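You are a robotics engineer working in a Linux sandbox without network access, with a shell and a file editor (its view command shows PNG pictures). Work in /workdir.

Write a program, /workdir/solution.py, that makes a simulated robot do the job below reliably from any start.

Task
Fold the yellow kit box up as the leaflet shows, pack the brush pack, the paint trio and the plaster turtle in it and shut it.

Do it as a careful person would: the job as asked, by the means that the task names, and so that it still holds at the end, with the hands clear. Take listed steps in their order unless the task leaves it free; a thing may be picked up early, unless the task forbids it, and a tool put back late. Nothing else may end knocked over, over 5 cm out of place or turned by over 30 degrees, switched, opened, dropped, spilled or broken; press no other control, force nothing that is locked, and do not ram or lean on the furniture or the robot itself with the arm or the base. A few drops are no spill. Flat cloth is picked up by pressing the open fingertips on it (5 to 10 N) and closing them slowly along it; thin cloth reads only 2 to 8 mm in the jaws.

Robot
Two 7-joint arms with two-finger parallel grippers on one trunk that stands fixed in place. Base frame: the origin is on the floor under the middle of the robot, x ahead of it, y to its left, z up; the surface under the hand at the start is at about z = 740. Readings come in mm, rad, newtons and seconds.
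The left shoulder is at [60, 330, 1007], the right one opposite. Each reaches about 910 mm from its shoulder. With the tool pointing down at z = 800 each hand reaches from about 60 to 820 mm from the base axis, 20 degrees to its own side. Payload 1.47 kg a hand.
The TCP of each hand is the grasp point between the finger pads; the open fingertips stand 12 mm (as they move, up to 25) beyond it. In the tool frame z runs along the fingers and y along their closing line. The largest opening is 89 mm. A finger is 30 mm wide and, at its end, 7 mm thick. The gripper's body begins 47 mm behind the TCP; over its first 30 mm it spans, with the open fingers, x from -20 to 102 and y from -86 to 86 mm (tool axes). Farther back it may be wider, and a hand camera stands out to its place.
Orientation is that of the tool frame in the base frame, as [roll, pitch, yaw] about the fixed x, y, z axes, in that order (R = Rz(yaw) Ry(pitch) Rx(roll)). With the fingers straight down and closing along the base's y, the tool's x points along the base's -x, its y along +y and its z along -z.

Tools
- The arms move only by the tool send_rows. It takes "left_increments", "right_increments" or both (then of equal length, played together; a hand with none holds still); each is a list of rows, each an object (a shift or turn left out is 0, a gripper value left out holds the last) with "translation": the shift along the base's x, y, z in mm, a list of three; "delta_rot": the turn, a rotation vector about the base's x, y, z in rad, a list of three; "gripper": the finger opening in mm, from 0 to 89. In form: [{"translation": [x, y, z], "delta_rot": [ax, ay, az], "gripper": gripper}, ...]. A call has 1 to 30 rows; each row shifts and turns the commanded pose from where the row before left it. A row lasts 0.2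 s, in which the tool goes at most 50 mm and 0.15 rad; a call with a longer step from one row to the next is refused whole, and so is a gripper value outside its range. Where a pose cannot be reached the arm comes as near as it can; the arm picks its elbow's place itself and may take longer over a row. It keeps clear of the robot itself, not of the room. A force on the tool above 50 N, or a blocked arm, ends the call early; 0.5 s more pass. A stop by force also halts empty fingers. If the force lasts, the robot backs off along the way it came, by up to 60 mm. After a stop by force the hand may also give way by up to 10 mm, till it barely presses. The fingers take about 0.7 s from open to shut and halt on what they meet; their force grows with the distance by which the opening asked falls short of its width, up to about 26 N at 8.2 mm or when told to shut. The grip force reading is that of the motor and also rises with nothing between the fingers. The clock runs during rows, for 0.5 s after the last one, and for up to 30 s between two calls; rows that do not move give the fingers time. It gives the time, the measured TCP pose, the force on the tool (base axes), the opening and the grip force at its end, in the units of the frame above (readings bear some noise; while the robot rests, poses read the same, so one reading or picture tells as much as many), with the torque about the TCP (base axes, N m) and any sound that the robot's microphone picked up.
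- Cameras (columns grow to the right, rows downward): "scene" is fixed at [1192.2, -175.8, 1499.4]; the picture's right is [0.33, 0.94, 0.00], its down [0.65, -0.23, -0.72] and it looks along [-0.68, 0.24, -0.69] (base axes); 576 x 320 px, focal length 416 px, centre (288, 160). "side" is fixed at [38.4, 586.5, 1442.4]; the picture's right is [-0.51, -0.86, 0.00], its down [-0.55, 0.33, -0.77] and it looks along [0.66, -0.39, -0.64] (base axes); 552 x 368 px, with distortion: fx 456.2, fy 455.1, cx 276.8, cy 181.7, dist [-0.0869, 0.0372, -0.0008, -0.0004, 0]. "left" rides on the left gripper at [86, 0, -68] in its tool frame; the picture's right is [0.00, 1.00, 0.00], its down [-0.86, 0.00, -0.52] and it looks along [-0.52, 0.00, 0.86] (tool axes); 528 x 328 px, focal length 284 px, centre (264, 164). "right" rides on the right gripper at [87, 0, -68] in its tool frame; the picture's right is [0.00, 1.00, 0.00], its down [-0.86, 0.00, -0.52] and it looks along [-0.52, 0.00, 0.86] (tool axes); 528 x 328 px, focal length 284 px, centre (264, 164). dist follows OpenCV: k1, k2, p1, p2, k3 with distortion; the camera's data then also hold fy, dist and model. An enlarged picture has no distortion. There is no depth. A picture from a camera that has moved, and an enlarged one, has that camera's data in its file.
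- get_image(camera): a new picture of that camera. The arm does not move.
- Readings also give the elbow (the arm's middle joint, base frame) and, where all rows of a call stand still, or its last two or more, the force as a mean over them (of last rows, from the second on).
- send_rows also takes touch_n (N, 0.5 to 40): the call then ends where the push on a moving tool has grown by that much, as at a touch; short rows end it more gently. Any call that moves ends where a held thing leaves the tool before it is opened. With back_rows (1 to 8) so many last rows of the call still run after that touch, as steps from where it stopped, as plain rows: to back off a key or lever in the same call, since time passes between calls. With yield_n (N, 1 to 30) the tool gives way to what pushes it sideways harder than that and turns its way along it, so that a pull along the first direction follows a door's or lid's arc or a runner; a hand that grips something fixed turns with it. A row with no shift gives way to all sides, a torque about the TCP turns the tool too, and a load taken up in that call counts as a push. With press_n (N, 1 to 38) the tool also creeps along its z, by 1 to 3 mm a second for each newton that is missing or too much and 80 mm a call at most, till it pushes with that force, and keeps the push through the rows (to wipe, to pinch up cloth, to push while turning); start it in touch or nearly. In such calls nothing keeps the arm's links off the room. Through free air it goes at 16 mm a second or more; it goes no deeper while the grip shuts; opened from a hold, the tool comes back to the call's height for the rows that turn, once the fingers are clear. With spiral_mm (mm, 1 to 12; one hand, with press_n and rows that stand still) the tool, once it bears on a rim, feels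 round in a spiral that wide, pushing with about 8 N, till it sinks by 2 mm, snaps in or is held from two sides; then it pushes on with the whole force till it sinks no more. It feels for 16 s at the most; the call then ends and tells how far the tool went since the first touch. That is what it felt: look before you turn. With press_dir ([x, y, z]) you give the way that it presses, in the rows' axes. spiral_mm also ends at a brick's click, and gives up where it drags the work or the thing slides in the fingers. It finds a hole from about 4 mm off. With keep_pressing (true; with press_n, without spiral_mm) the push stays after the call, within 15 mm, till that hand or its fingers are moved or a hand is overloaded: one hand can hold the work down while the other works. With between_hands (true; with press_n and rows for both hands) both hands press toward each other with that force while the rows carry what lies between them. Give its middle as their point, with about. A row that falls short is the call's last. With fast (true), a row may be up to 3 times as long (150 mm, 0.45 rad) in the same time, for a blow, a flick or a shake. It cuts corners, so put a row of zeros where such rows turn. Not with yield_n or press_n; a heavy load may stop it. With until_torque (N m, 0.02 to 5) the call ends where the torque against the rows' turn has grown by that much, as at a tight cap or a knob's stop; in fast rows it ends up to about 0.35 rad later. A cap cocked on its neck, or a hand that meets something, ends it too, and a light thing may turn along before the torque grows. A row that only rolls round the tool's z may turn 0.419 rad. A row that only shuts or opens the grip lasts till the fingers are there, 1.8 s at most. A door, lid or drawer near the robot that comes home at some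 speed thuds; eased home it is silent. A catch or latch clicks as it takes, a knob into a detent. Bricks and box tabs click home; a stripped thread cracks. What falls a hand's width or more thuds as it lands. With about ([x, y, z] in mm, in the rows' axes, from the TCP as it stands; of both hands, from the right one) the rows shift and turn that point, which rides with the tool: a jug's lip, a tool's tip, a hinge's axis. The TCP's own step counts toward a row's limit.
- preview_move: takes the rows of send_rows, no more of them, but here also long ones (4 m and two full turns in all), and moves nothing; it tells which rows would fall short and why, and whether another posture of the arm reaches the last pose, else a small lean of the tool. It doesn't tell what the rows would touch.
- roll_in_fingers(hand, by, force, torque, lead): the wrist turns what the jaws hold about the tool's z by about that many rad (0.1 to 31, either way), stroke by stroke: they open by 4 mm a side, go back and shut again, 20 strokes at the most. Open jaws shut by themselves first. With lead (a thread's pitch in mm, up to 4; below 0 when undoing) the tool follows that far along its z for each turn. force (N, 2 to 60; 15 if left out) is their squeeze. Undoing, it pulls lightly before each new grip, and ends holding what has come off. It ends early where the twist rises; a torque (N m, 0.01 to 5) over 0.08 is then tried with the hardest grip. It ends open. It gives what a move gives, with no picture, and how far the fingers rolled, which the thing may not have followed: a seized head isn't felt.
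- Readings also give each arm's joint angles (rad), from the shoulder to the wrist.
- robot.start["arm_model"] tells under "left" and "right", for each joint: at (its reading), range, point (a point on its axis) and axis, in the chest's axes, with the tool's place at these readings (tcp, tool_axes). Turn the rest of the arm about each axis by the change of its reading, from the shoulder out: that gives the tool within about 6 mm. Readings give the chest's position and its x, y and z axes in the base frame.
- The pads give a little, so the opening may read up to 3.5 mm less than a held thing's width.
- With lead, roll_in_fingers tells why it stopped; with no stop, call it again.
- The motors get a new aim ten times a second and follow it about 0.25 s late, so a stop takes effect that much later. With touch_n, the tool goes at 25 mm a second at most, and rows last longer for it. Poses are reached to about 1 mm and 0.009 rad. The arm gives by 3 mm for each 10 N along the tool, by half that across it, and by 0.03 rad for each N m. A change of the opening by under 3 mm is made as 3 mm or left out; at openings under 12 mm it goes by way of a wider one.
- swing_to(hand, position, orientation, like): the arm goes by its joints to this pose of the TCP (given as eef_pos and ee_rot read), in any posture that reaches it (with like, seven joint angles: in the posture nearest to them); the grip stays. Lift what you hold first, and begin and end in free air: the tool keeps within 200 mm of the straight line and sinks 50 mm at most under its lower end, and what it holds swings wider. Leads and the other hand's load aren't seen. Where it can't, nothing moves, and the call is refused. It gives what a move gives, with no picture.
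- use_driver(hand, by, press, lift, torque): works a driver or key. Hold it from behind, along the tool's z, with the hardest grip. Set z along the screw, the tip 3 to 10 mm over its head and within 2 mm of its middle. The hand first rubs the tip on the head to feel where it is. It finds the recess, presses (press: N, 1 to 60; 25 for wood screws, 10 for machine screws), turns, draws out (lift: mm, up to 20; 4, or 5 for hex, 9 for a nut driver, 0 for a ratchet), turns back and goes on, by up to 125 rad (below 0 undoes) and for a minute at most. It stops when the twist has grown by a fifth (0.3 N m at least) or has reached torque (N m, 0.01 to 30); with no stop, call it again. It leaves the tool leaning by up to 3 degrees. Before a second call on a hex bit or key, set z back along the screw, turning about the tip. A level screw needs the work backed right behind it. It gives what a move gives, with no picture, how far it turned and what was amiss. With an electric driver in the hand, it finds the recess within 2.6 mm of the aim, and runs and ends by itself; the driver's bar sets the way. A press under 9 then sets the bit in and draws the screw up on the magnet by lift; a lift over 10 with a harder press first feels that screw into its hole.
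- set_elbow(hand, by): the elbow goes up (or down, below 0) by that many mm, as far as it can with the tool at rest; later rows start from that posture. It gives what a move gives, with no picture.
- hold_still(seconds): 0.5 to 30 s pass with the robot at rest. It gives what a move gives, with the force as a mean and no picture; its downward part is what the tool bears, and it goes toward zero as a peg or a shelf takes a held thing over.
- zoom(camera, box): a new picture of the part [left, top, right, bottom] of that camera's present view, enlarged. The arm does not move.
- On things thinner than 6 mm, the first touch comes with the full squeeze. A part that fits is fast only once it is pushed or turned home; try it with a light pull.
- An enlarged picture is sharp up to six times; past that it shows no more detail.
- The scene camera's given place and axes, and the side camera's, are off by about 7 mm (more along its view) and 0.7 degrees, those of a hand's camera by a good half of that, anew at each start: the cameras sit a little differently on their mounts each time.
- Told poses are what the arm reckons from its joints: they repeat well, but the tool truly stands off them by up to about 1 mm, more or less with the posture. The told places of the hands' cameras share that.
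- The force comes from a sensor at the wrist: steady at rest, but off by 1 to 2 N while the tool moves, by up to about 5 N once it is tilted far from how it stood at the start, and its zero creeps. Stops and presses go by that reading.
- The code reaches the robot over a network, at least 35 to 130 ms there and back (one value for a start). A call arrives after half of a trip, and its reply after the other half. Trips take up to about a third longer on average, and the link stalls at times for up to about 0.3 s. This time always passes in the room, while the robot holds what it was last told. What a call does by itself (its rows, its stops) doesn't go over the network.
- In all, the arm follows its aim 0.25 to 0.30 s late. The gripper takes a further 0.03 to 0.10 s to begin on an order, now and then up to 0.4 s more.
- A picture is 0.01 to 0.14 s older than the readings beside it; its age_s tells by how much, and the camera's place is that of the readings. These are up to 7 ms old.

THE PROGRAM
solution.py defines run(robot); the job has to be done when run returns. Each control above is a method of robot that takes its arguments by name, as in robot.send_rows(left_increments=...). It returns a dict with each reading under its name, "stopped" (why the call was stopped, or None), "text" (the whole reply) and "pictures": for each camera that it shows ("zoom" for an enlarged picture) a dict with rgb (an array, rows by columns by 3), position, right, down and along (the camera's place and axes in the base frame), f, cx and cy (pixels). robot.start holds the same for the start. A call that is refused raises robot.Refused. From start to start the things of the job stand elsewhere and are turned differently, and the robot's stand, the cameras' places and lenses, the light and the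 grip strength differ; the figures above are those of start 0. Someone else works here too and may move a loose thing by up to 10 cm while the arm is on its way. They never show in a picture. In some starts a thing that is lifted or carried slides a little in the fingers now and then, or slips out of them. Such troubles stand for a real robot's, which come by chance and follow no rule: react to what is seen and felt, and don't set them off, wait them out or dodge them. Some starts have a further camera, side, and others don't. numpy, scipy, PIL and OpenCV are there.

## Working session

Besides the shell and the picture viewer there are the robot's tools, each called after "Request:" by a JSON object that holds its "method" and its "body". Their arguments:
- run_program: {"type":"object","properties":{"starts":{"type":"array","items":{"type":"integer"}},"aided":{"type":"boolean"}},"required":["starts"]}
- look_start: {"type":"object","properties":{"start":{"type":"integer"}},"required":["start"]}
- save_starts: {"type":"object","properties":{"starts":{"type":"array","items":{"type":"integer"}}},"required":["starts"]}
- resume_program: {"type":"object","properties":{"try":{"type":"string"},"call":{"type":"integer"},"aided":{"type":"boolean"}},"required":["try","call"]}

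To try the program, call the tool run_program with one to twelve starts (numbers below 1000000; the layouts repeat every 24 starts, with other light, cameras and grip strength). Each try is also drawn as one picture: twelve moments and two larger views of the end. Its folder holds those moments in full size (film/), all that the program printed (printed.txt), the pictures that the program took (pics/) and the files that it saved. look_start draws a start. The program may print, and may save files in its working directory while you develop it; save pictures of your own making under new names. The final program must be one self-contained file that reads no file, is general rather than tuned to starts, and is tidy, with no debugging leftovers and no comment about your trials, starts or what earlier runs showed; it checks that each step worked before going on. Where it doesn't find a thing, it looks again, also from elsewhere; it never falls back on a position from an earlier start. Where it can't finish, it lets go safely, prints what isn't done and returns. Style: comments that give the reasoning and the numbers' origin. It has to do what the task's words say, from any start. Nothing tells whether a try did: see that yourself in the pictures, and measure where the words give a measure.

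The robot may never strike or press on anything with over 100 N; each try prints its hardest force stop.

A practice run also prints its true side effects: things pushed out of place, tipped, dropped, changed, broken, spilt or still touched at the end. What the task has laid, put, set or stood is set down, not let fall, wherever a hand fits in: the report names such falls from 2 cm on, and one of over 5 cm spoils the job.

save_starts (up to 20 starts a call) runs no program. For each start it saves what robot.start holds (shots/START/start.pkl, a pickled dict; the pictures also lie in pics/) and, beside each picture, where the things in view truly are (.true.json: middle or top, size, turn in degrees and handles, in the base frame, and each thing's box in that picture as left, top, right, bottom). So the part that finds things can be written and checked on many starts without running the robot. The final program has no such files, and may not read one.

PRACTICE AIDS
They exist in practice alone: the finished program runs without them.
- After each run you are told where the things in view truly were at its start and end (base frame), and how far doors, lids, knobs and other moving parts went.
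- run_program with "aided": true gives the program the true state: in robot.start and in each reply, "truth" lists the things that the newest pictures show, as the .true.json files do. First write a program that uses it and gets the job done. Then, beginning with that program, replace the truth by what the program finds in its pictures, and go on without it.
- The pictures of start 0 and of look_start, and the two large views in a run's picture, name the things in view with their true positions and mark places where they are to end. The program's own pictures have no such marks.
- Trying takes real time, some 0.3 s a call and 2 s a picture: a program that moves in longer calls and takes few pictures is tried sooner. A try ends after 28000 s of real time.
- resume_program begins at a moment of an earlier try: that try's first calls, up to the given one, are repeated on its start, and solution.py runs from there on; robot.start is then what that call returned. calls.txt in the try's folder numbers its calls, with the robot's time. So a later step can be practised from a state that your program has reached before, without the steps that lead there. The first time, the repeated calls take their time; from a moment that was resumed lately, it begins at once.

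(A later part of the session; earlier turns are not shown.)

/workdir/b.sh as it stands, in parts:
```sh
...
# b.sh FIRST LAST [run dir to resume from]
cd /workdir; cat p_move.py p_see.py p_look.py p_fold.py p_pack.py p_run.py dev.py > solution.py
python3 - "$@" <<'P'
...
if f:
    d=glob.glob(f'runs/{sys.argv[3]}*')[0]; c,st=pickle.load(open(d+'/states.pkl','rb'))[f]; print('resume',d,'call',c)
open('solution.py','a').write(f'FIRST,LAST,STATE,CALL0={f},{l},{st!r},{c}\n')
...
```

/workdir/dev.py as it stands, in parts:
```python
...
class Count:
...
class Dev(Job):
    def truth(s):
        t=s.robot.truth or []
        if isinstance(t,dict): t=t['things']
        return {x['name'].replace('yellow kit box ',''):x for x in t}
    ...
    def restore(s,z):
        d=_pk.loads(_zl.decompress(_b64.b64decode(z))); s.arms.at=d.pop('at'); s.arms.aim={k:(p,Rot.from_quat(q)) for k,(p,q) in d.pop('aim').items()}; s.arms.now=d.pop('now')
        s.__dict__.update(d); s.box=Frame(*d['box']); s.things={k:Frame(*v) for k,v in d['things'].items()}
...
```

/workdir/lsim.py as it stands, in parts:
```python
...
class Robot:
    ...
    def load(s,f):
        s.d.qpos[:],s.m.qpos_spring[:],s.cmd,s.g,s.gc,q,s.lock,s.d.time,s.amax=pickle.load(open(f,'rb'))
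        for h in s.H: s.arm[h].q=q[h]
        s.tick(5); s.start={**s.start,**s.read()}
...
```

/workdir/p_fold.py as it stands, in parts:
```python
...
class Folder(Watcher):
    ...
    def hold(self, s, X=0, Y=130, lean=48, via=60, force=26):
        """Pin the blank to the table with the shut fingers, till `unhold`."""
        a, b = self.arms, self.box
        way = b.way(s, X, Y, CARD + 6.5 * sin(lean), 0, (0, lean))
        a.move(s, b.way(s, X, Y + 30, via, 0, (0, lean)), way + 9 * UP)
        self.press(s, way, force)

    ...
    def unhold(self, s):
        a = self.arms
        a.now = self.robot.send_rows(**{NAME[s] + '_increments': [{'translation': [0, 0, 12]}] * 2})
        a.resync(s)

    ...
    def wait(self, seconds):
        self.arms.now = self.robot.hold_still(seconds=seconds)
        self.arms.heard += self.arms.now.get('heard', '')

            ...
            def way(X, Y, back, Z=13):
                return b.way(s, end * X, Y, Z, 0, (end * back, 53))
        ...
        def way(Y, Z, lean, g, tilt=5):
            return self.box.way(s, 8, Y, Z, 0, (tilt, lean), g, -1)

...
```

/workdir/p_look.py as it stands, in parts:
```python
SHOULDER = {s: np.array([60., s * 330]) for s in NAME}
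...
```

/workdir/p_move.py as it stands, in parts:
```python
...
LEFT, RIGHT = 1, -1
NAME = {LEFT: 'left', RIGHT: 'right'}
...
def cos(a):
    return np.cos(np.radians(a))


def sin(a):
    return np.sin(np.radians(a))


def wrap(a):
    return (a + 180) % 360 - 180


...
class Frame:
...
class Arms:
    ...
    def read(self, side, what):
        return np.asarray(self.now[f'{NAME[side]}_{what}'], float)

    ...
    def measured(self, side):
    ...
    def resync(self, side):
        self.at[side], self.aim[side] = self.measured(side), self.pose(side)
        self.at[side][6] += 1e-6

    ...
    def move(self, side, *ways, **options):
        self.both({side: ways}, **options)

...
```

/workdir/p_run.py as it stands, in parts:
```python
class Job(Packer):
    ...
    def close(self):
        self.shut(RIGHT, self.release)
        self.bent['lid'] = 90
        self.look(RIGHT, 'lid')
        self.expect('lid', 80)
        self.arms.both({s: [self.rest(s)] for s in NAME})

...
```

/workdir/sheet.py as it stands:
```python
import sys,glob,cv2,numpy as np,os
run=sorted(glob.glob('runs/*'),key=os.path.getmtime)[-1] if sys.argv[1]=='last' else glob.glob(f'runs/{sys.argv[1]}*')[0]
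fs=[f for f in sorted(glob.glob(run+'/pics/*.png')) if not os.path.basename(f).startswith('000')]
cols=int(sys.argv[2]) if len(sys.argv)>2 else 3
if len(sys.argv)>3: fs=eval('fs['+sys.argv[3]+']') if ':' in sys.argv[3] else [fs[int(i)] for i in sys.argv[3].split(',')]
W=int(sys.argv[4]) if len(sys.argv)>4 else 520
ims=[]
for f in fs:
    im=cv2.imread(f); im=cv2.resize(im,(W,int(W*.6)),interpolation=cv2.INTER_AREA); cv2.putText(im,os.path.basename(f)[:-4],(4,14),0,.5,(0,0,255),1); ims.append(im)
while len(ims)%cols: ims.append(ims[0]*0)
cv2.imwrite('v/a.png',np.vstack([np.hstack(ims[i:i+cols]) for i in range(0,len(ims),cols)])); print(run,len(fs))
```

View /workdir/v/a.png

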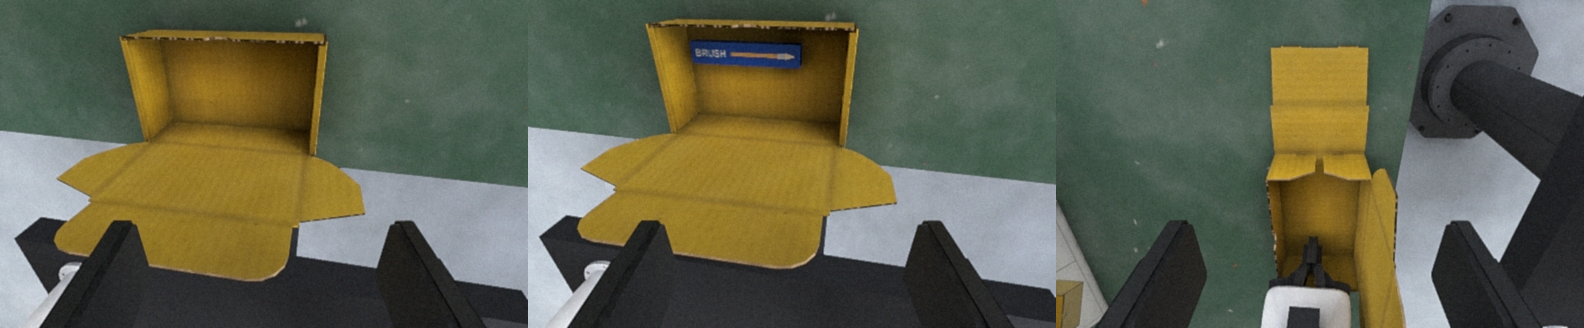

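```bash
cd /workdir && cat > x.sh <<'E'
#!/bin/bash
# x.sh exp.py RUN STEP : experiment main(j,a) with the state of that step
cd /workdir; cat p_move.py p_see.py p_look.py p_fold.py p_pack.py p_run.py dev.py $1 > solution.py
python3 - "$@" <<'P'
import sys,pickle,glob
d=glob.glob(f'runs/{sys.argv[2]}*')[0]; c,st=pickle.load(open(d+'/states.pkl','rb'))[int(sys.argv[3])]
open('solution.py','a').write(f'''
STATE={st!r}
def run(robot):
    global LOG,SEEN
    LOG,SEEN=open('notes.txt','w'),[]; j=Dev(Count(robot)); j.restore(STATE); a=j.arms; a.now=robot.start; j.robot.truth=robot.start.get('truth')
    try: main(j,a)
    except Exception as e:
        m=('ERR',[f'{{f.name}}:{{f.lineno}}' for f in _tb.extract_tb(e.__traceback__)][1:],repr(e)[:300]); print(*m); print(*m,file=LOG)
    LOG.close(); _pk.dump(SEEN,open('seen.pkl','wb'))
def sync(j,az):
    for s in NAME: j.arms.at[s][3]=az[s<0]; j.arms.at[s][6:]=j.arms.read(s,'grip_width'),0; j.arms.resync(s)
def tbox(j):
    b=j.truth()['yellow kit box']; j.box=Frame(*b['centre'][:2],wrap(b['yaw']-90))
''')
P
python3 -m py_compile solution.py
E
chmod +x x.sh; cat > e23.py <<'E'
def trial(j,a,tag,pre=6.5,ts=(0,0,2,4,6,9),lean=4,tilt=18,Y=9,g=50,press=2):
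    s,L=RIGHT,55; tbox(j)
    def corner(r,z): return j.box.way(s,52+r,Y,z+14.7*sin(tilt),90,(lean,tilt),g,1)
    origin=corner(0,0)[:3]; outward=corner(1,0)[:3]-origin; away=origin[:2]-SHOULDER[s]; rise=2.2*outward[:2]@away/np.linalg.norm(away)
    a.move(s,corner(L+6,12)); f0=a.read(s,'wrist_force'); a.resync(s); a.move(s,corner(L+6,-1.5),step=8); low=a.measured(s)[2]-origin[2]
    a.move(s,corner(L+1,low-press),corner(L-5.5,low-press-rise),step=4); off=np.clip((a.measured(s)[:3]-origin)@outward-L,-2.5,2.5)
    f1=a.read(s,'wrist_force')-f0; z1=a.measured(s)[2]-origin[2]-low
    def st():
        m=a.measured(s)[:3]-origin; return f"F{a.read(s,'wrist_force')-f0} z={m[2]-low:.1f} r={m@outward:.1f} ang={j.truth()['front wall']['now']:.1f}"
    a.move(s,*[corner(off+(L-pre+t/26)*cos(t),(L-pre+t/26)*sin(t)+low-rise*pre/6.5-1.5*(t==0)) for t in ts]); o=st(); j.wait(1); 
    print(tag,f'low={low:.1f} off={off:.1f} z1={z1:.1f} F1{f1} |',o,'|',st(),a.read(LEFT,'wrist_force'),j.truth()['yellow kit box']['centre'][:2],file=LOG)
    a.move(s,corner(L+8,12))
def main(j,a):
    sync(j,(0,-90)); tbox(j); a.move(RIGHT,j.box.way(RIGHT,100,20,150,90,g=50),j.box.way(RIGHT,113,9,60,90,(4,18),50,1))
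    T=lambda *x,**k: trial(j,a,*x,**k)
    T('base'); T('fast',ts=(0,0,4.5,9)); T('half',ts=(0,0,2,4)); T('lean1',lean=1); T('lean-3',lean=-3); T('lean7',lean=7); T('tilt30',tilt=30); T('tilt10',tilt=10); T('press4',press=4); T('pre9',pre=9); T('pre12',pre=12); T('pre12 lean1',pre=12,lean=1)
E
./x.sh e23.py 056_start57 3; sed -n 143,146p runs/056_start57/calls.txt
```

```text
143 230.7 s send_rows
144 232.1 s send_rows
145 233.1 s send_rows
146 233.2 s get_image
```

Request:
{"method": "resume_program", "body": {"try": "056_start57", "call": 145, "aided": true}}

```text
start 57: the program ran to its end; ended at 326 s after 75 calls; force stops 0; side effects: kit box is still touched; picture: runs/057_start57/film.png
truly, at the start (base frame, mm): yellow kit box middle [532.0, -116.0, 741.0], turned -87.0 degrees; brush pack middle [695.0, -331.0, 748.0], turned 130.0 degrees; yellow kit box inside top [536.0, -116.0, 742.0], turned -87.0 degrees; paint trio middle [701.0, -184.0, 751.0], turned -114.0 degrees; plaster turtle middle [614.0, 262.0, 749.0], turned -45.0 degrees; yellow kit box right front ear middle [460.0, -231.0, 741.0], turned to -0.0 degrees (shut 90.0, open 0.0); yellow kit box front wall middle [453.0, -120.0, 741.0], turned to -0.0 degrees (shut 90.0, open 0.0); yellow kit box right outer wall middle [539.0, -235.0, 741.0], turned to 0.0 degrees (shut 90.0, open 0.0); yellow kit box right wall top middle [540.0, -265.0, 741.0], turned to 0.0 degrees (shut 90.0, open 0.0); yellow kit box right inner wall middle [542.0, -295.0, 741.0], turned to 0.0 degrees (shut 90.0, open 0.0); yellow kit box left front ear middle [448.0, -9.0, 741.0], turned to -0.0 degrees (shut 90.0, open 0.0); yellow kit box right back ear middle [616.0, -223.0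, 741.0], turned to 0.0 degrees (shut 90.0, open 0.0); yellow kit box back wall middle [612.0, -112.0, 741.0], turned to -0.0 degrees (shut 90.0, open 0.0); yellow kit box left inner wall middle [523.0, 63.0, 741.0], turned to -0.0 degrees (shut 90.0, open 0.0); yellow kit box left wall top middle [524.0, 33.0, 741.0], turned to -0.0 degrees (shut 90.0, open 0.0); yellow kit box left outer wall middle [526.0, 3.0, 741.0], turned to -0.0 degrees (shut 90.0, open 0.0)
truly, at the end (base frame, mm): yellow kit box middle [495.0, 1.0, 741.0], turned 82.0 degrees; brush pack middle [558.0, -373.0, 748.0], turned 180.0 degrees; yellow kit box inside top [491.0, 1.0, 742.0], turned 82.0 degrees; paint trio middle [555.0, -453.0, 749.0], turned -180.0 degrees; plaster turtle middle [557.0, 327.0, 749.0], turned -99.0 degrees; yellow kit box front wall middle [574.0, -10.0, 741.0], turned to 0.0 degrees (shut 90.0, open 0.0); yellow kit box right outer wall middle [512.0, 119.0, 741.0], turned to 0.1 degrees (shut 90.0, open 0.0); yellow kit box back wall middle [428.0, 10.0, 764.0], turned to 56.4 degrees (shut 90.0, open 0.0); yellow kit box right front ear middle [588.0, 100.0, 741.0], turned to 0.6 degrees (shut 90.0, open 0.0); yellow kit box right back ear middle [445.0, 120.0, 763.0], turned to 0.3 degrees (shut 90.0, open 0.0); yellow kit box right wall top middle [516.0, 149.0, 741.0], turned to 0.7 degrees (shut 90.0, open 0.0); yellow kit box left front ear middle [558.0, -120.0, 741.0], turned to 0.7 degrees (shut 90.0, open 0.0); yellow kit box right inner wall middle [520.0, 178.0, 742.0], turned to -0.0 degrees (shut 90.0, open 0.0); yellow kit box left outer wall middle [479.0, -117.0, 741.0], turned to 0.8 degrees (shut 90.0, open 0.0); yellow kit box lid middle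 [385.0, 16.0, 830.0], turned to 0.3 degrees (shut 90.0, open 0.0); yellow kit box right lid wing middle [399.0, 118.0, 831.0], turned to 0.7 degrees (shut 90.0, open 0.0)
truly, parts that move: yellow kit box right front ear turns from 90 (shut) to 0 (open) degrees: -0 at the start, -0.1 to 0.6 on the way, 0.6 at the end; yellow kit box front wall turns from 90 (shut) to 0 (open) degrees: -0 at the start, -0 to 8 on the way, 0 at the end; yellow kit box right outer wall turns from 90 (shut) to 0 (open) degrees: 0 at the start, -0.2 to 0.3 on the way, 0.1 at the end; yellow kit box right wall top turns from 90 (shut) to 0 (open) degrees: 0 at the start, 0 to 2.8 on the way, 0.7 at the end; yellow kit box right inner wall turns from 90 (shut) to 0 (open) degrees: 0 at the start, 0 to 0 on the way, -0 at the end; yellow kit box left front ear turns from 90 (shut) to 0 (open) degrees: -0 at the start, -0.1 to 0.8 on the way, 0.7 at the end; yellow kit box right back ear turns from 90 (shut) to 0 (open) degrees: 0 at the start, 0 to 0.3 on the way, 0.3 at the end; yellow kit box back wall turns from 90 (shut) to 0 (open) degrees: -0 at the start, -0.1 to 115.1 on the way, 56.4 at the end
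```

```bash
cd /workdir && cat $(ls -dt runs/* | head -1)/notes.txt
```

```text
base low=0.7 off=-0.4 z1=-0.4 F1[6.9 1.1 1. ] | F[-0.1  0.6  0.1] z=6.7 r=47.6 ang=0.0 | F[0.  0.3 0.1] z=6.5 r=47.9 ang=0.0 [ 0.5  1.8 31. ] [507.0, 0.0]
fast low=0.5 off=-0.9 z1=-0.0 F1[6.1 0.7 2.4] | F[ 0.2 -0.2  0.2] z=4.9 r=47.3 ang=0.0 | F[ 0.5 -0.1  0.2] z=5.2 r=47.1 ang=0.0 [-0.1  1.9 31.4] [506.0, 0.0]
half low=0.2 off=-1.0 z1=0.1 F1[7.4 0.9 1.8] | F[ 8.6  0.8 -0.3] z=3.7 r=52.4 ang=3.2 | F[ 7.6  0.2 -0.1] z=3.6 r=52.2 ang=3.2 [-1.2  2.3 31.9] [504.0, 0.0]
   STOP 23 stopped in row 5 (right hand): the held thing left the tool; the commanded pose is now the measured one
lean1 low=1.1 off=-0.8 z1=0.2 F1[ 6.2 -0.3  3.9] | F[-0.1  0.   0. ] z=5.9 r=47.3 ang=0.0 | F[-0.3 -0.2  0.1] z=5.7 r=47.2 ang=0.0 [-1.1  2.1 31.7] [503.0, 0.0]
lean-3 low=4.3 off=-2.5 z1=-1.9 F1[1.6 0.2 2.5] | F[0.  0.6 0. ] z=5.6 r=45.3 ang=0.0 | F[ 0.   0.5 -0.1] z=5.7 r=45.5 ang=0.0 [-0.8  1.8 31.5] [503.0, 0.0]
lean7 low=0.8 off=0.1 z1=0.1 F1[7.7 1.1 1.4] | F[ 0.1 -0.3 -0.3] z=6.7 r=48.5 ang=0.0 | F[ 0.2 -0.3  0.1] z=6.7 r=48.7 ang=0.0 [-1.   1.7 31.5] [503.0, 0.0]
tilt30 low=0.6 off=0.3 z1=0.3 F1[6.6 0.4 3.2] | F[0.  0.1 0. ] z=4.9 r=48.6 ang=0.3 | F[0.2 0.  0.4] z=5.3 r=49.2 ang=0.3 [-1.   1.4 31.5] [503.0, 0.0]
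tilt10 low=0.4 off=-0.5 z1=0.3 F1[5.  0.  3.1] | F[ 7.9  0.9 -0.6] z=7.2 r=52.5 ang=7.4 | F[ 6.8  0.3 -0.3] z=7.1 r=52.5 ang=7.3 [-1.6  1.5 31.7] [502.0, 0.0]
press4 low=0.5 off=-0.3 z1=0.1 F1[ 4.  -0.5  6.6] | F[ 7.9  1.  -0.2] z=7.5 r=52.9 ang=8.0 | F[7.7 0.4 0. ] z=7.5 r=52.7 ang=8.0 [-1.8  1.3 31.7] [501.0, 0.0]
pre9 low=0.3 off=-0.1 z1=0.3 F1[6.9 0.6 2.8] | F[ 0.1  0.1 -0.2] z=3.9 r=45.3 ang=0.0 | F[ 0.1 -0.2 -0.2] z=4.3 r=45.7 ang=0.0 [-2.6  1.8 31.7] [499.0, 0.0]
pre12 low=0.7 off=-0.0 z1=-0.3 F1[7.8 1.  1.9] | F[11.  -0.7  0.1] z=6.9 r=50.1 ang=7.0 | F[10.5 -1.5  0.4] z=6.8 r=49.8 ang=7.0 [-4.7  3.1 33. ] [496.0, 1.0]
   STOP 72 stopped in row 5 (right hand): the held thing left the tool; the commanded pose is now the measured one
pre12 lean1 low=1.2 off=-0.1 z1=0.2 F1[ 7.2 -0.2  2.3] | F[-0.2 -0.1  0.1] z=3.7 r=42.4 ang=0.0 | F[-0.3  0.1 -0.1] z=3.7 r=42.5 ang=0.0 [-4.4  2.7 32.7] [495.0, 1.0]
```

```bash
cd /workdir && cat > e24.py <<'E'
def trial(j,a,tag,pre=6.5,ts=(0,0,2,4,6,9.5),lean=4,tilt=18,Y=9,g=50,press=2,p2=None,ramp=0):
    s,L=RIGHT,55; tbox(j); p2=press-.5 if p2 is None else p2
    def corner(r,z,t=0): return j.box.way(s,52+r,Y,z+14.7*sin(tilt),90,(lean+ramp*t,tilt),g,1)
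    origin=corner(0,0)[:3]; outward=corner(1,0)[:3]-origin; away=origin[:2]-SHOULDER[s]; rise=2.2*outward[:2]@away/np.linalg.norm(away)
    a.move(s,corner(L+6,12)); f0=a.read(s,'wrist_force'); a.resync(s); a.move(s,corner(L+6,-1.5),step=8); low=a.measured(s)[2]-origin[2]
    a.move(s,corner(L+1,low-press),corner(L-5.5,low-press-rise),step=4); off=np.clip((a.measured(s)[:3]-origin)@outward-L,-2.5,2.5)
    f1=a.read(s,'wrist_force')-f0; z1=a.measured(s)[2]-origin[2]-low
    a.move(s,*[corner(off+(L-pre+t/26)*cos(t),(L-pre+t/26)*sin(t)+low-rise*pre/6.5-p2*(t==0),t) for t in ts]); m=a.measured(s)[:3]-origin; an=j.truth()['front wall']['now']
    print(tag,f"low={low:.1f} off={off:.1f} z1={z1:.1f} F1{f1[::2]} F{(a.read(s,'wrist_force')-f0)[::2]} ang={an:.1f}",f'slip={m[2]-low-55*sin(an):.1f}' if an>2 else 'FAIL',file=LOG)
    a.move(s,corner(L+8,12))
def main(j,a):
    sync(j,(0,-90)); tbox(j); a.move(RIGHT,j.box.way(RIGHT,100,20,150,90,g=50),j.box.way(RIGHT,113,9,60,90,(4,18),50,1))
    T=lambda *x,**k: trial(j,a,*x,**k)
    for k in range(4):
        T('p4',press=4); T('p6',press=6); T('p4 t10',press=4,tilt=10); T('p2 t10',tilt=10); T('p4 t6',press=4,tilt=6); T('p4 pre4.5',press=4,pre=4.5); T('p4 l2.5',press=4,lean=2.5); T('p4 ramp',press=4,ramp=1.5)
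        j.unhold(LEFT); tbox(j); j.hold(LEFT,5,35,48,40,28)
E
./x.sh e24.py 056_start57 3
```

```text
(no output)
```

Request:
{"method": "resume_program", "body": {"try": "056_start57", "call": 145, "aided": true}}

```text
start 57: the program ran to its end; ended at 450 s after 181 calls; force stops 0; side effects: kit box is still touched; picture: runs/058_start57/film.png
truly, at the start (base frame, mm): yellow kit box middle [532.0, -116.0, 741.0], turned -87.0 degrees; brush pack middle [695.0, -331.0, 748.0], turned 130.0 degrees; yellow kit box inside top [536.0, -116.0, 742.0], turned -87.0 degrees; paint trio middle [701.0, -184.0, 751.0], turned -114.0 degrees; plaster turtle middle [614.0, 262.0, 749.0], turned -45.0 degrees; yellow kit box right front ear middle [460.0, -231.0, 741.0], turned to -0.0 degrees (shut 90.0, open 0.0); yellow kit box front wall middle [453.0, -120.0, 741.0], turned to -0.0 degrees (shut 90.0, open 0.0); yellow kit box right outer wall middle [539.0, -235.0, 741.0], turned to 0.0 degrees (shut 90.0, open 0.0); yellow kit box right wall top middle [540.0, -265.0, 741.0], turned to 0.0 degrees (shut 90.0, open 0.0); yellow kit box right inner wall middle [542.0, -295.0, 741.0], turned to 0.0 degrees (shut 90.0, open 0.0); yellow kit box left front ear middle [448.0, -9.0, 741.0], turned to -0.0 degrees (shut 90.0, open 0.0); yellow kit box right back ear middle [616.0, -223.0, 741.0], turned to 0.0 degrees (shut 90.0, open 0.0); yellow kit box back wall middle [612.0, -112.0, 741.0], turned to -0.0 degrees (shut 90.0, open 0.0); yellow kit box left inner wall middle [523.0, 63.0, 741.0], turned to -0.0 degrees (shut 90.0, open 0.0); yellow kit box left wall top middle [524.0, 33.0, 741.0], turned to -0.0 degrees (shut 90.0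, open 0.0); yellow kit box left outer wall middle [526.0, 3.0, 741.0], turned to -0.0 degrees (shut 90.0, open 0.0)
truly, at the end (base frame, mm): yellow kit box middle [482.0, 9.0, 741.0], turned 79.0 degrees; brush pack middle [558.0, -373.0, 748.0], turned 180.0 degrees; yellow kit box inside top [478.0, 9.0, 742.0], turned 79.0 degrees; paint trio middle [555.0, -453.0, 749.0], turned -180.0 degrees; plaster turtle middle [557.0, 327.0, 749.0], turned -99.0 degrees; yellow kit box front wall middle [560.0, -7.0, 741.0], turned to 0.3 degrees (shut 90.0, open 0.0); yellow kit box right outer wall middle [505.0, 125.0, 741.0], turned to 0.0 degrees (shut 90.0, open 0.0); yellow kit box back wall middle [416.0, 22.0, 764.0], turned to 55.3 degrees (shut 90.0, open 0.0); yellow kit box right back ear middle [438.0, 130.0, 763.0], turned to 0.3 degrees (shut 90.0, open 0.0); yellow kit box right front ear middle [581.0, 102.0, 741.0], turned to 0.5 degrees (shut 90.0, open 0.0); yellow kit box left front ear middle [538.0, -116.0, 741.0], turned to 0.6 degrees (shut 90.0, open 0.0); yellow kit box right inner wall middle [517.0, 184.0, 741.0], turned to -0.0 degrees (shut 90.0, open 0.0); yellow kit box left outer wall middle [459.0, -108.0, 741.0], turned to 0.2 degrees (shut 90.0, open 0.0); yellow kit box right lid wing middle [391.0, 132.0, 830.0], turned to 0.6 degrees (shut 90.0, open 0.0); yellow kit box lid middle [371.0, 30.0, 829.0], turned to -0.1 degrees (shut 90.0, open 0.0); yellow kit box left wall top middle [453.0, -138.0, 741.0], turned to -0.2 degrees (shut 90.0, open 0.0)
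truly, parts that move: yellow kit box right front ear turns from 90 (shut) to 0 (open) degrees: -0 at the start, -0 to 0.6 on the way, 0.5 at the end; yellow kit box front wall turns from 90 (shut) to 0 (open) degrees: -0 at the start, -0 to 9 on the way, 0.3 at the end; yellow kit box right outer wall turns from 90 (shut) to 0 (open) degrees: 0 at the start, 0 to 0.2 on the way, 0 at the end; yellow kit box right wall top turns from 90 (shut) to 0 (open) degrees: 0 at the start, 0 to 1.2 on the way, 0.5 at the end; yellow kit box right inner wall turns from 90 (shut) to 0 (open) degrees: 0 at the start, 0 to 0 on the way, -0 at the end; yellow kit box left front ear turns from 90 (shut) to 0 (open) degrees: -0 at the start, -0 to 0.8 on the way, 0.6 at the end; yellow kit box right back ear turns from 90 (shut) to 0 (open) degrees: 0 at the start, 0 to 0.3 on the way, 0.3 at the end; yellow kit box back wall turns from 90 (shut) to 0 (open) degrees: -0 at the start, -0 to 58.3 on the way, 55.3 at the end
```

```bash
cd /workdir && grep -v hold $(ls -dt runs/* | head -1)/notes.txt | cut -c1-110 | sort -s -k1,2; python3 sheet.py 054 2 -2: 528
```

```text
   STOP 125 stopped in row 5 (right hand): the held thing left the tool; the commanded pose is now the measure
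   STOP 170 stopped in row 5 (right hand): the held thing left the tool; the commanded pose is now the measure
   STOP 35 stopped in row 2 (right hand): the held thing left the tool; the commanded pose is now the measured
   STOP 80 stopped in row 5 (right hand): the held thing left the tool; the commanded pose is now the measured
p2 t10 low=0.2 off=-0.5 z1=0.2 F1[5.3 3.2] F[-0.5 -0.3] ang=0.2 FAIL
p2 t10 low=0.5 off=-0.2 z1=-0.2 F1[7.7 2.2] F[0.2 0.1] ang=0.1 FAIL
p2 t10 low=0.4 off=-0.3 z1=-0.1 F1[8.8 2.2] F[0.1 0. ] ang=0.0 FAIL
p2 t10 low=0.6 off=-0.8 z1=-0.4 F1[5.  2.5] F[0.2 0. ] ang=0.3 FAIL
p4 l2.5 low=0.4 off=-0.2 z1=0.1 F1[5.8 4.9] F[0. 0.] ang=0.3 FAIL
p4 l2.5 low=0.2 off=-0.0 z1=0.2 F1[5.9 5. ] F[ 0.5 -0.1] ang=0.0 FAIL
p4 l2.5 low=0.5 off=-0.0 z1=0.0 F1[5.6 5.3] F[0. 0.] ang=0.0 FAIL
p4 l2.5 low=0.7 off=-0.2 z1=-0.2 F1[6.1 4.3] F[0.2 0.2] ang=0.0 FAIL
p4 low=0.4 off=-0.3 z1=0.1 F1[4.6 4.7] F[ 6.6 -0.6] ang=8.2 slip=0.3
p4 low=0.5 off=0.4 z1=0.1 F1[3.5 6. ] F[ 6.5 -0.4] ang=8.4 slip=-0.3
p4 low=0.5 off=0.2 z1=-0.2 F1[3.7 6.8] F[0.1 0.1] ang=0.0 FAIL
p4 low=0.7 off=-0.2 z1=-0.4 F1[5.  4.6] F[-0.4  0.2] ang=0.0 FAIL
p4 pre4.5 low=0.6 off=-0.3 z1=-0.3 F1[6.  3.8] F[ 6.  -0.7] ang=8.6 slip=0.2
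p4 pre4.5 low=0.7 off=-0.0 z1=-0.2 F1[5.  6.1] F[ 6.5 -0.4] ang=8.9 slip=-0.2
p4 pre4.5 low=0.6 off=0.2 z1=-0.2 F1[4.6 5.8] F[ 4.9 -0.1] ang=9.0 slip=-0.6
p4 pre4.5 low=0.3 off=0.2 z1=0.2 F1[4.9 4.3] F[ 5.7 -0.5] ang=7.7 slip=0.2
p4 ramp low=0.7 off=-0.2 z1=-0.3 F1[5.8 4. ] F[-0.2 -0.6] ang=1.2 FAIL
p4 ramp low=0.7 off=-0.2 z1=-0.2 F1[4.8 4.1] F[6.7 0.1] ang=8.4 slip=0.8
p4 ramp low=0.4 off=-0.1 z1=0.3 F1[3.8 5.9] F[-0.5  0.2] ang=0.0 FAIL
p4 ramp low=0.5 off=0.5 z1=-0.0 F1[3.2 6.1] F[6.3 0.1] ang=8.0 slip=0.8
p4 t10 low=0.3 off=0.1 z1=0.1 F1[3.  7.1] F[-0.6  0.3] ang=0.0 FAIL
p4 t10 low=0.3 off=0.0 z1=0.2 F1[3.8 6.4] F[ 7.4 -0.3] ang=8.3 slip=0.4
p4 t10 low=0.6 off=0.4 z1=-0.2 F1[5.3 6.2] F[0.6 0. ] ang=0.0 FAIL
p4 t10 low=0.6 off=0.3 z1=-0.2 F1[3.6 7.4] F[0.4 0.3] ang=0.0 FAIL
p4 t6 low=0.3 off=-0.4 z1=0.1 F1[5.1 5. ] F[ 0.3 -0.5] ang=0.0 FAIL
p4 t6 low=0.3 off=-0.0 z1=0.2 F1[6.3 4.4] F[ 8.2 -0.3] ang=8.8 slip=0.3
p4 t6 low=0.3 off=0.2 z1=-0.0 F1[4.  6.8] F[-0.1  0.2] ang=0.7 FAIL
p4 t6 low=0.3 off=-0.1 z1=0.1 F1[5.3 4.9] F[ 0.  -0.1] ang=0.0 FAIL
p6 low=0.4 off=1.7 z1=-0.0 F1[4.5 7.7] F[ 5.8 -0.5] ang=7.8 slip=0.3
p6 low=0.5 off=1.3 z1=-0.1 F1[5.2 8.4] F[0.  0.2] ang=0.4 FAIL
p6 low=0.6 off=0.7 z1=-0.3 F1[3.9 6.3] F[ 6. -1.] ang=7.9 slip=0.1
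p6 low=0.6 off=1.1 z1=-0.0 F1[4.5 8. ] F[-0.3  0. ] ang=0.0 FAIL
runs/054_start17 2
```

View /workdir/v/a.png

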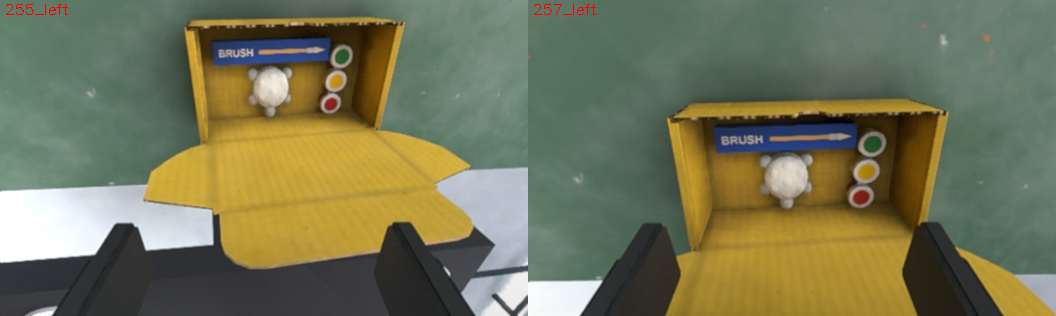

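```bash
cd /workdir; ls; wc -l p_*.py dev.py; cat p_move.py
```

```text
__pycache__
b.sh
dev.py
dev_c8.py
e1.py
e10.py
e11.py
e12.py
e13.py
e14.py
e15.py
e16.py
e17.py
e18.py
e19.py
e2.py
e20.py
e21.py
e22.py
e23.py
e24.py
e3.py
e4.py
e5.py
e6.py
e7.py
e8.py
e9.py
film.py
lay.py
lib.py
log.json
lr.py
lsim.py
lsim_old.py
mk.sh
ortho.py
p_fold.py
p_fold_c8.py
p_fold_old.py
p_look.py
p_move.py
p_pack.py
p_pack_c8.py
p_run.py
p_see.py
pics
pp.sh
runs
sheet.py
shots
solution.py
start0
t1.py
t2.py
t3.py
t4.py
t5.py
tl.py
v
vt.py
vt1.py
vt2.py
vt3.py
vv.py
x.sh
  430 p_fold.py
  374 p_fold_c8.py
  186 p_fold_old.py
  156 p_look.py
  173 p_move.py
  177 p_pack.py
   34 p_pack_c8.py
   70 p_run.py
  253 p_see.py
   67 dev.py
 1920 total
import re

import numpy as np
import cv2
from scipy.optimize import least_squares
from scipy.spatial.transform import Rotation as Rot

LEFT, RIGHT = 1, -1
NAME = {LEFT: 'left', RIGHT: 'right'}
TABLE = 740.0
CARD = 1.8


class Trouble(Exception):
    """A step could not be done."""


def cos(a):
    return np.cos(np.radians(a))


def sin(a):
    return np.sin(np.radians(a))


def wrap(a):
    return (a + 180) % 360 - 180


def turn2(v, a):
    v = np.asarray(v, float)
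    return v @ np.array([[cos(a), sin(a)], [-sin(a), cos(a)]])


def fingertip(g):
    """How far the fingertips stand beyond the TCP: they ride on 55 mm links."""
    return np.sqrt(55 ** 2 - (g / 2 - 9) ** 2) - 29.8


def attitude(az, lean):
    return Rot.from_rotvec(np.radians([-lean[1], lean[0], 0])) * Rot.from_euler('xz', [180, az], degrees=True)


def tcp_of(w):
    """A way point is [x, y, z, az, lean x, lean y, opening, pad]."""
    R = attitude(w[3], w[4:6])
    return w[:3] - R.apply([0, w[7] * w[6] / 2, fingertip(w[6])]), R


class Frame:
    def __init__(self, x=0., y=0., yaw=0.):
        self.xy, self.yaw = np.array([x, y], float), float(yaw)

    def out(self, p):
        return self.xy + turn2(p, self.yaw)

    def into(self, p):
        return turn2(np.asarray(p, float) - self.xy, -self.yaw)

    def way(self, side, X, Y, Z, az=0, lean=(0, 0), g=0, pad=0):
        return np.array([*self.out([X, side * Y]), TABLE + Z, side * az + self.yaw,
                         *turn2([lean[0], side * lean[1]], self.yaw), g, side * pad])


ROOM = Frame()


class Arms:
    def __init__(self, robot):
        self.robot, self.now = robot, robot.start
        self.at, self.aim, self.heard = {}, {}, ''
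        for side in NAME:
            self.at[side] = np.array([0, 0, 0, side * 45, 0, 0, self.read(side, 'grip_width'), 0.])
            self.resync(side)

    def read(self, side, what):
        return np.asarray(self.now[f'{NAME[side]}_{what}'], float)

    def pose(self, side):
        return self.read(side, 'eef_pos'), Rot.from_euler('xyz', self.read(side, 'ee_rot'))

    def measured(self, side):
        p, R = self.pose(side)
        w = self.at[side].copy()
        up = -R.apply([0, 0, 1])
        w[4:6] = up[:2] * np.degrees(np.arccos(np.clip(up[2], -1, 1))) / max(np.hypot(*up[:2]), 1e-9)
        x = (Rot.from_rotvec(np.radians([w[5], -w[4], 0])) * R).apply([1, 0, 0])
        w[3] += wrap(np.degrees(np.arctan2(x[1], x[0])) - w[3])
        w[:3] = p + R.apply([0, w[7] * w[6] / 2, fingertip(w[6])])
        return w

    def resync(self, side):
        self.at[side], self.aim[side] = self.measured(side), self.pose(side)
        self.at[side][6] += 1e-6

    def go(self, paths, step=45, turn=8, carrying=False, **options):
        tracks = {s: [] for s in paths}
        for i in range(max(len(p) for p in paths.values())):
            legs = {s: (tracks[s][-1] if tracks[s] else self.at[s], p[min(i, len(p) - 1)]) for s, p in paths.items()}
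            n = 1
            while True:
                cut = {s: np.linspace(a, b, n + 1) for s, (a, b) in legs.items()}
                if all(self.short(c, step, turn) for c in cut.values()):
                    break
                n += 1
            for s in paths:
                tracks[s] += list(cut[s][1:])
        done, count = 0, len(next(iter(tracks.values())))
        while done < count:
            rows = {NAME[s] + '_increments': [self.row(s, w) for w in track[done:done + 30]] for s, track in tracks.items()}
            try:
                self.now = self.robot.send_rows(**rows, **options)
            except self.robot.Refused as refusal:
                for s in paths:
                    self.resync(s)
                raise Trouble(f'a move was refused ({refusal})') from refusal
            self.heard += self.now.get('heard', '')
            self.short_of = [f'{k}: {v}' for k, v in self.now.items() if 'reach' in k]
            stop = self.now['stopped'] or ''
            if stop or self.short_of:
                for s in NAME if stop else paths:
                    self.resync(s)
                if carrying or 'held thing' not in stop:
                    return False
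                # Card that slides off the fingers counts as a lost load: go on with the row that was broken off.
                done += max(int(re.search(r'row (\d+)', stop).group(1)) - 1, 1)
                return done >= count or self.go({s: track[done:] for s, track in tracks.items()}, step + 1, turn + .2, **options)
            done += 30
        return True

    def row(self, side, w):
        p, R = tcp_of(w)
        row = {'translation': (p - self.aim[side][0]).tolist(), 'delta_rot': (R * self.aim[side][1].inv()).as_rotvec().tolist()}
        if w[6] != self.at[side][6]:
            row['gripper'] = round(float(w[6]), 2)
        self.at[side], self.aim[side] = w, (p, R)
        return row

    @staticmethod
    def short(ways, step, turn):
        poses = [tcp_of(w) for w in ways]
        return np.abs(ways[1, 3:6] - ways[0, 3:6]).max() < 30 and all(
            np.linalg.norm(q[0] - p[0]) <= step and np.degrees((q[1] * p[1].inv()).magnitude()) <= turn
            for p, q in zip(poses, poses[1:]))

    def swing(self, side, way):
        p, R = tcp_of(way)
        self.now = self.robot.swing_to(hand=NAME[side], position=p.tolist(), orientation=R.as_euler('xyz').tolist(),
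                                       like=[0, -0.2, 0, 1.9, 0, 1.3, 0])
        self.at[side], self.aim[side] = np.r_[way[:6], self.at[side][6:]], (p, R)
        self.at[side][:3] = p + R.apply([0, 0, fingertip(self.at[side][6])])

    def move(self, side, *ways, **options):
        self.both({side: ways}, **options)

    def both(self, paths, **options):
        if not self.go(paths, **options):
            raise Trouble(f'a move was cut short ({self.now["stopped"] or self.short_of})')

    def raised(self, side, dz=0, z=None, g=None):
        w = self.at[side].copy()
        w[2] = w[2] + dz if z is None else TABLE + z
        if g is not None:
            w[6] = g
        return w

    def grip(self, side, g):
        """Work the fingers with the TCP at rest."""
        self.now = self.robot.send_rows(**{NAME[side] + '_increments': [{'gripper': float(g)}]})
        w, (p, R) = self.at[side].copy(), self.aim[side]
        w[6] = g
        w[:3] = p + R.apply([0, w[7] * g / 2, fingertip(g)])
        self.at[side] = w
```

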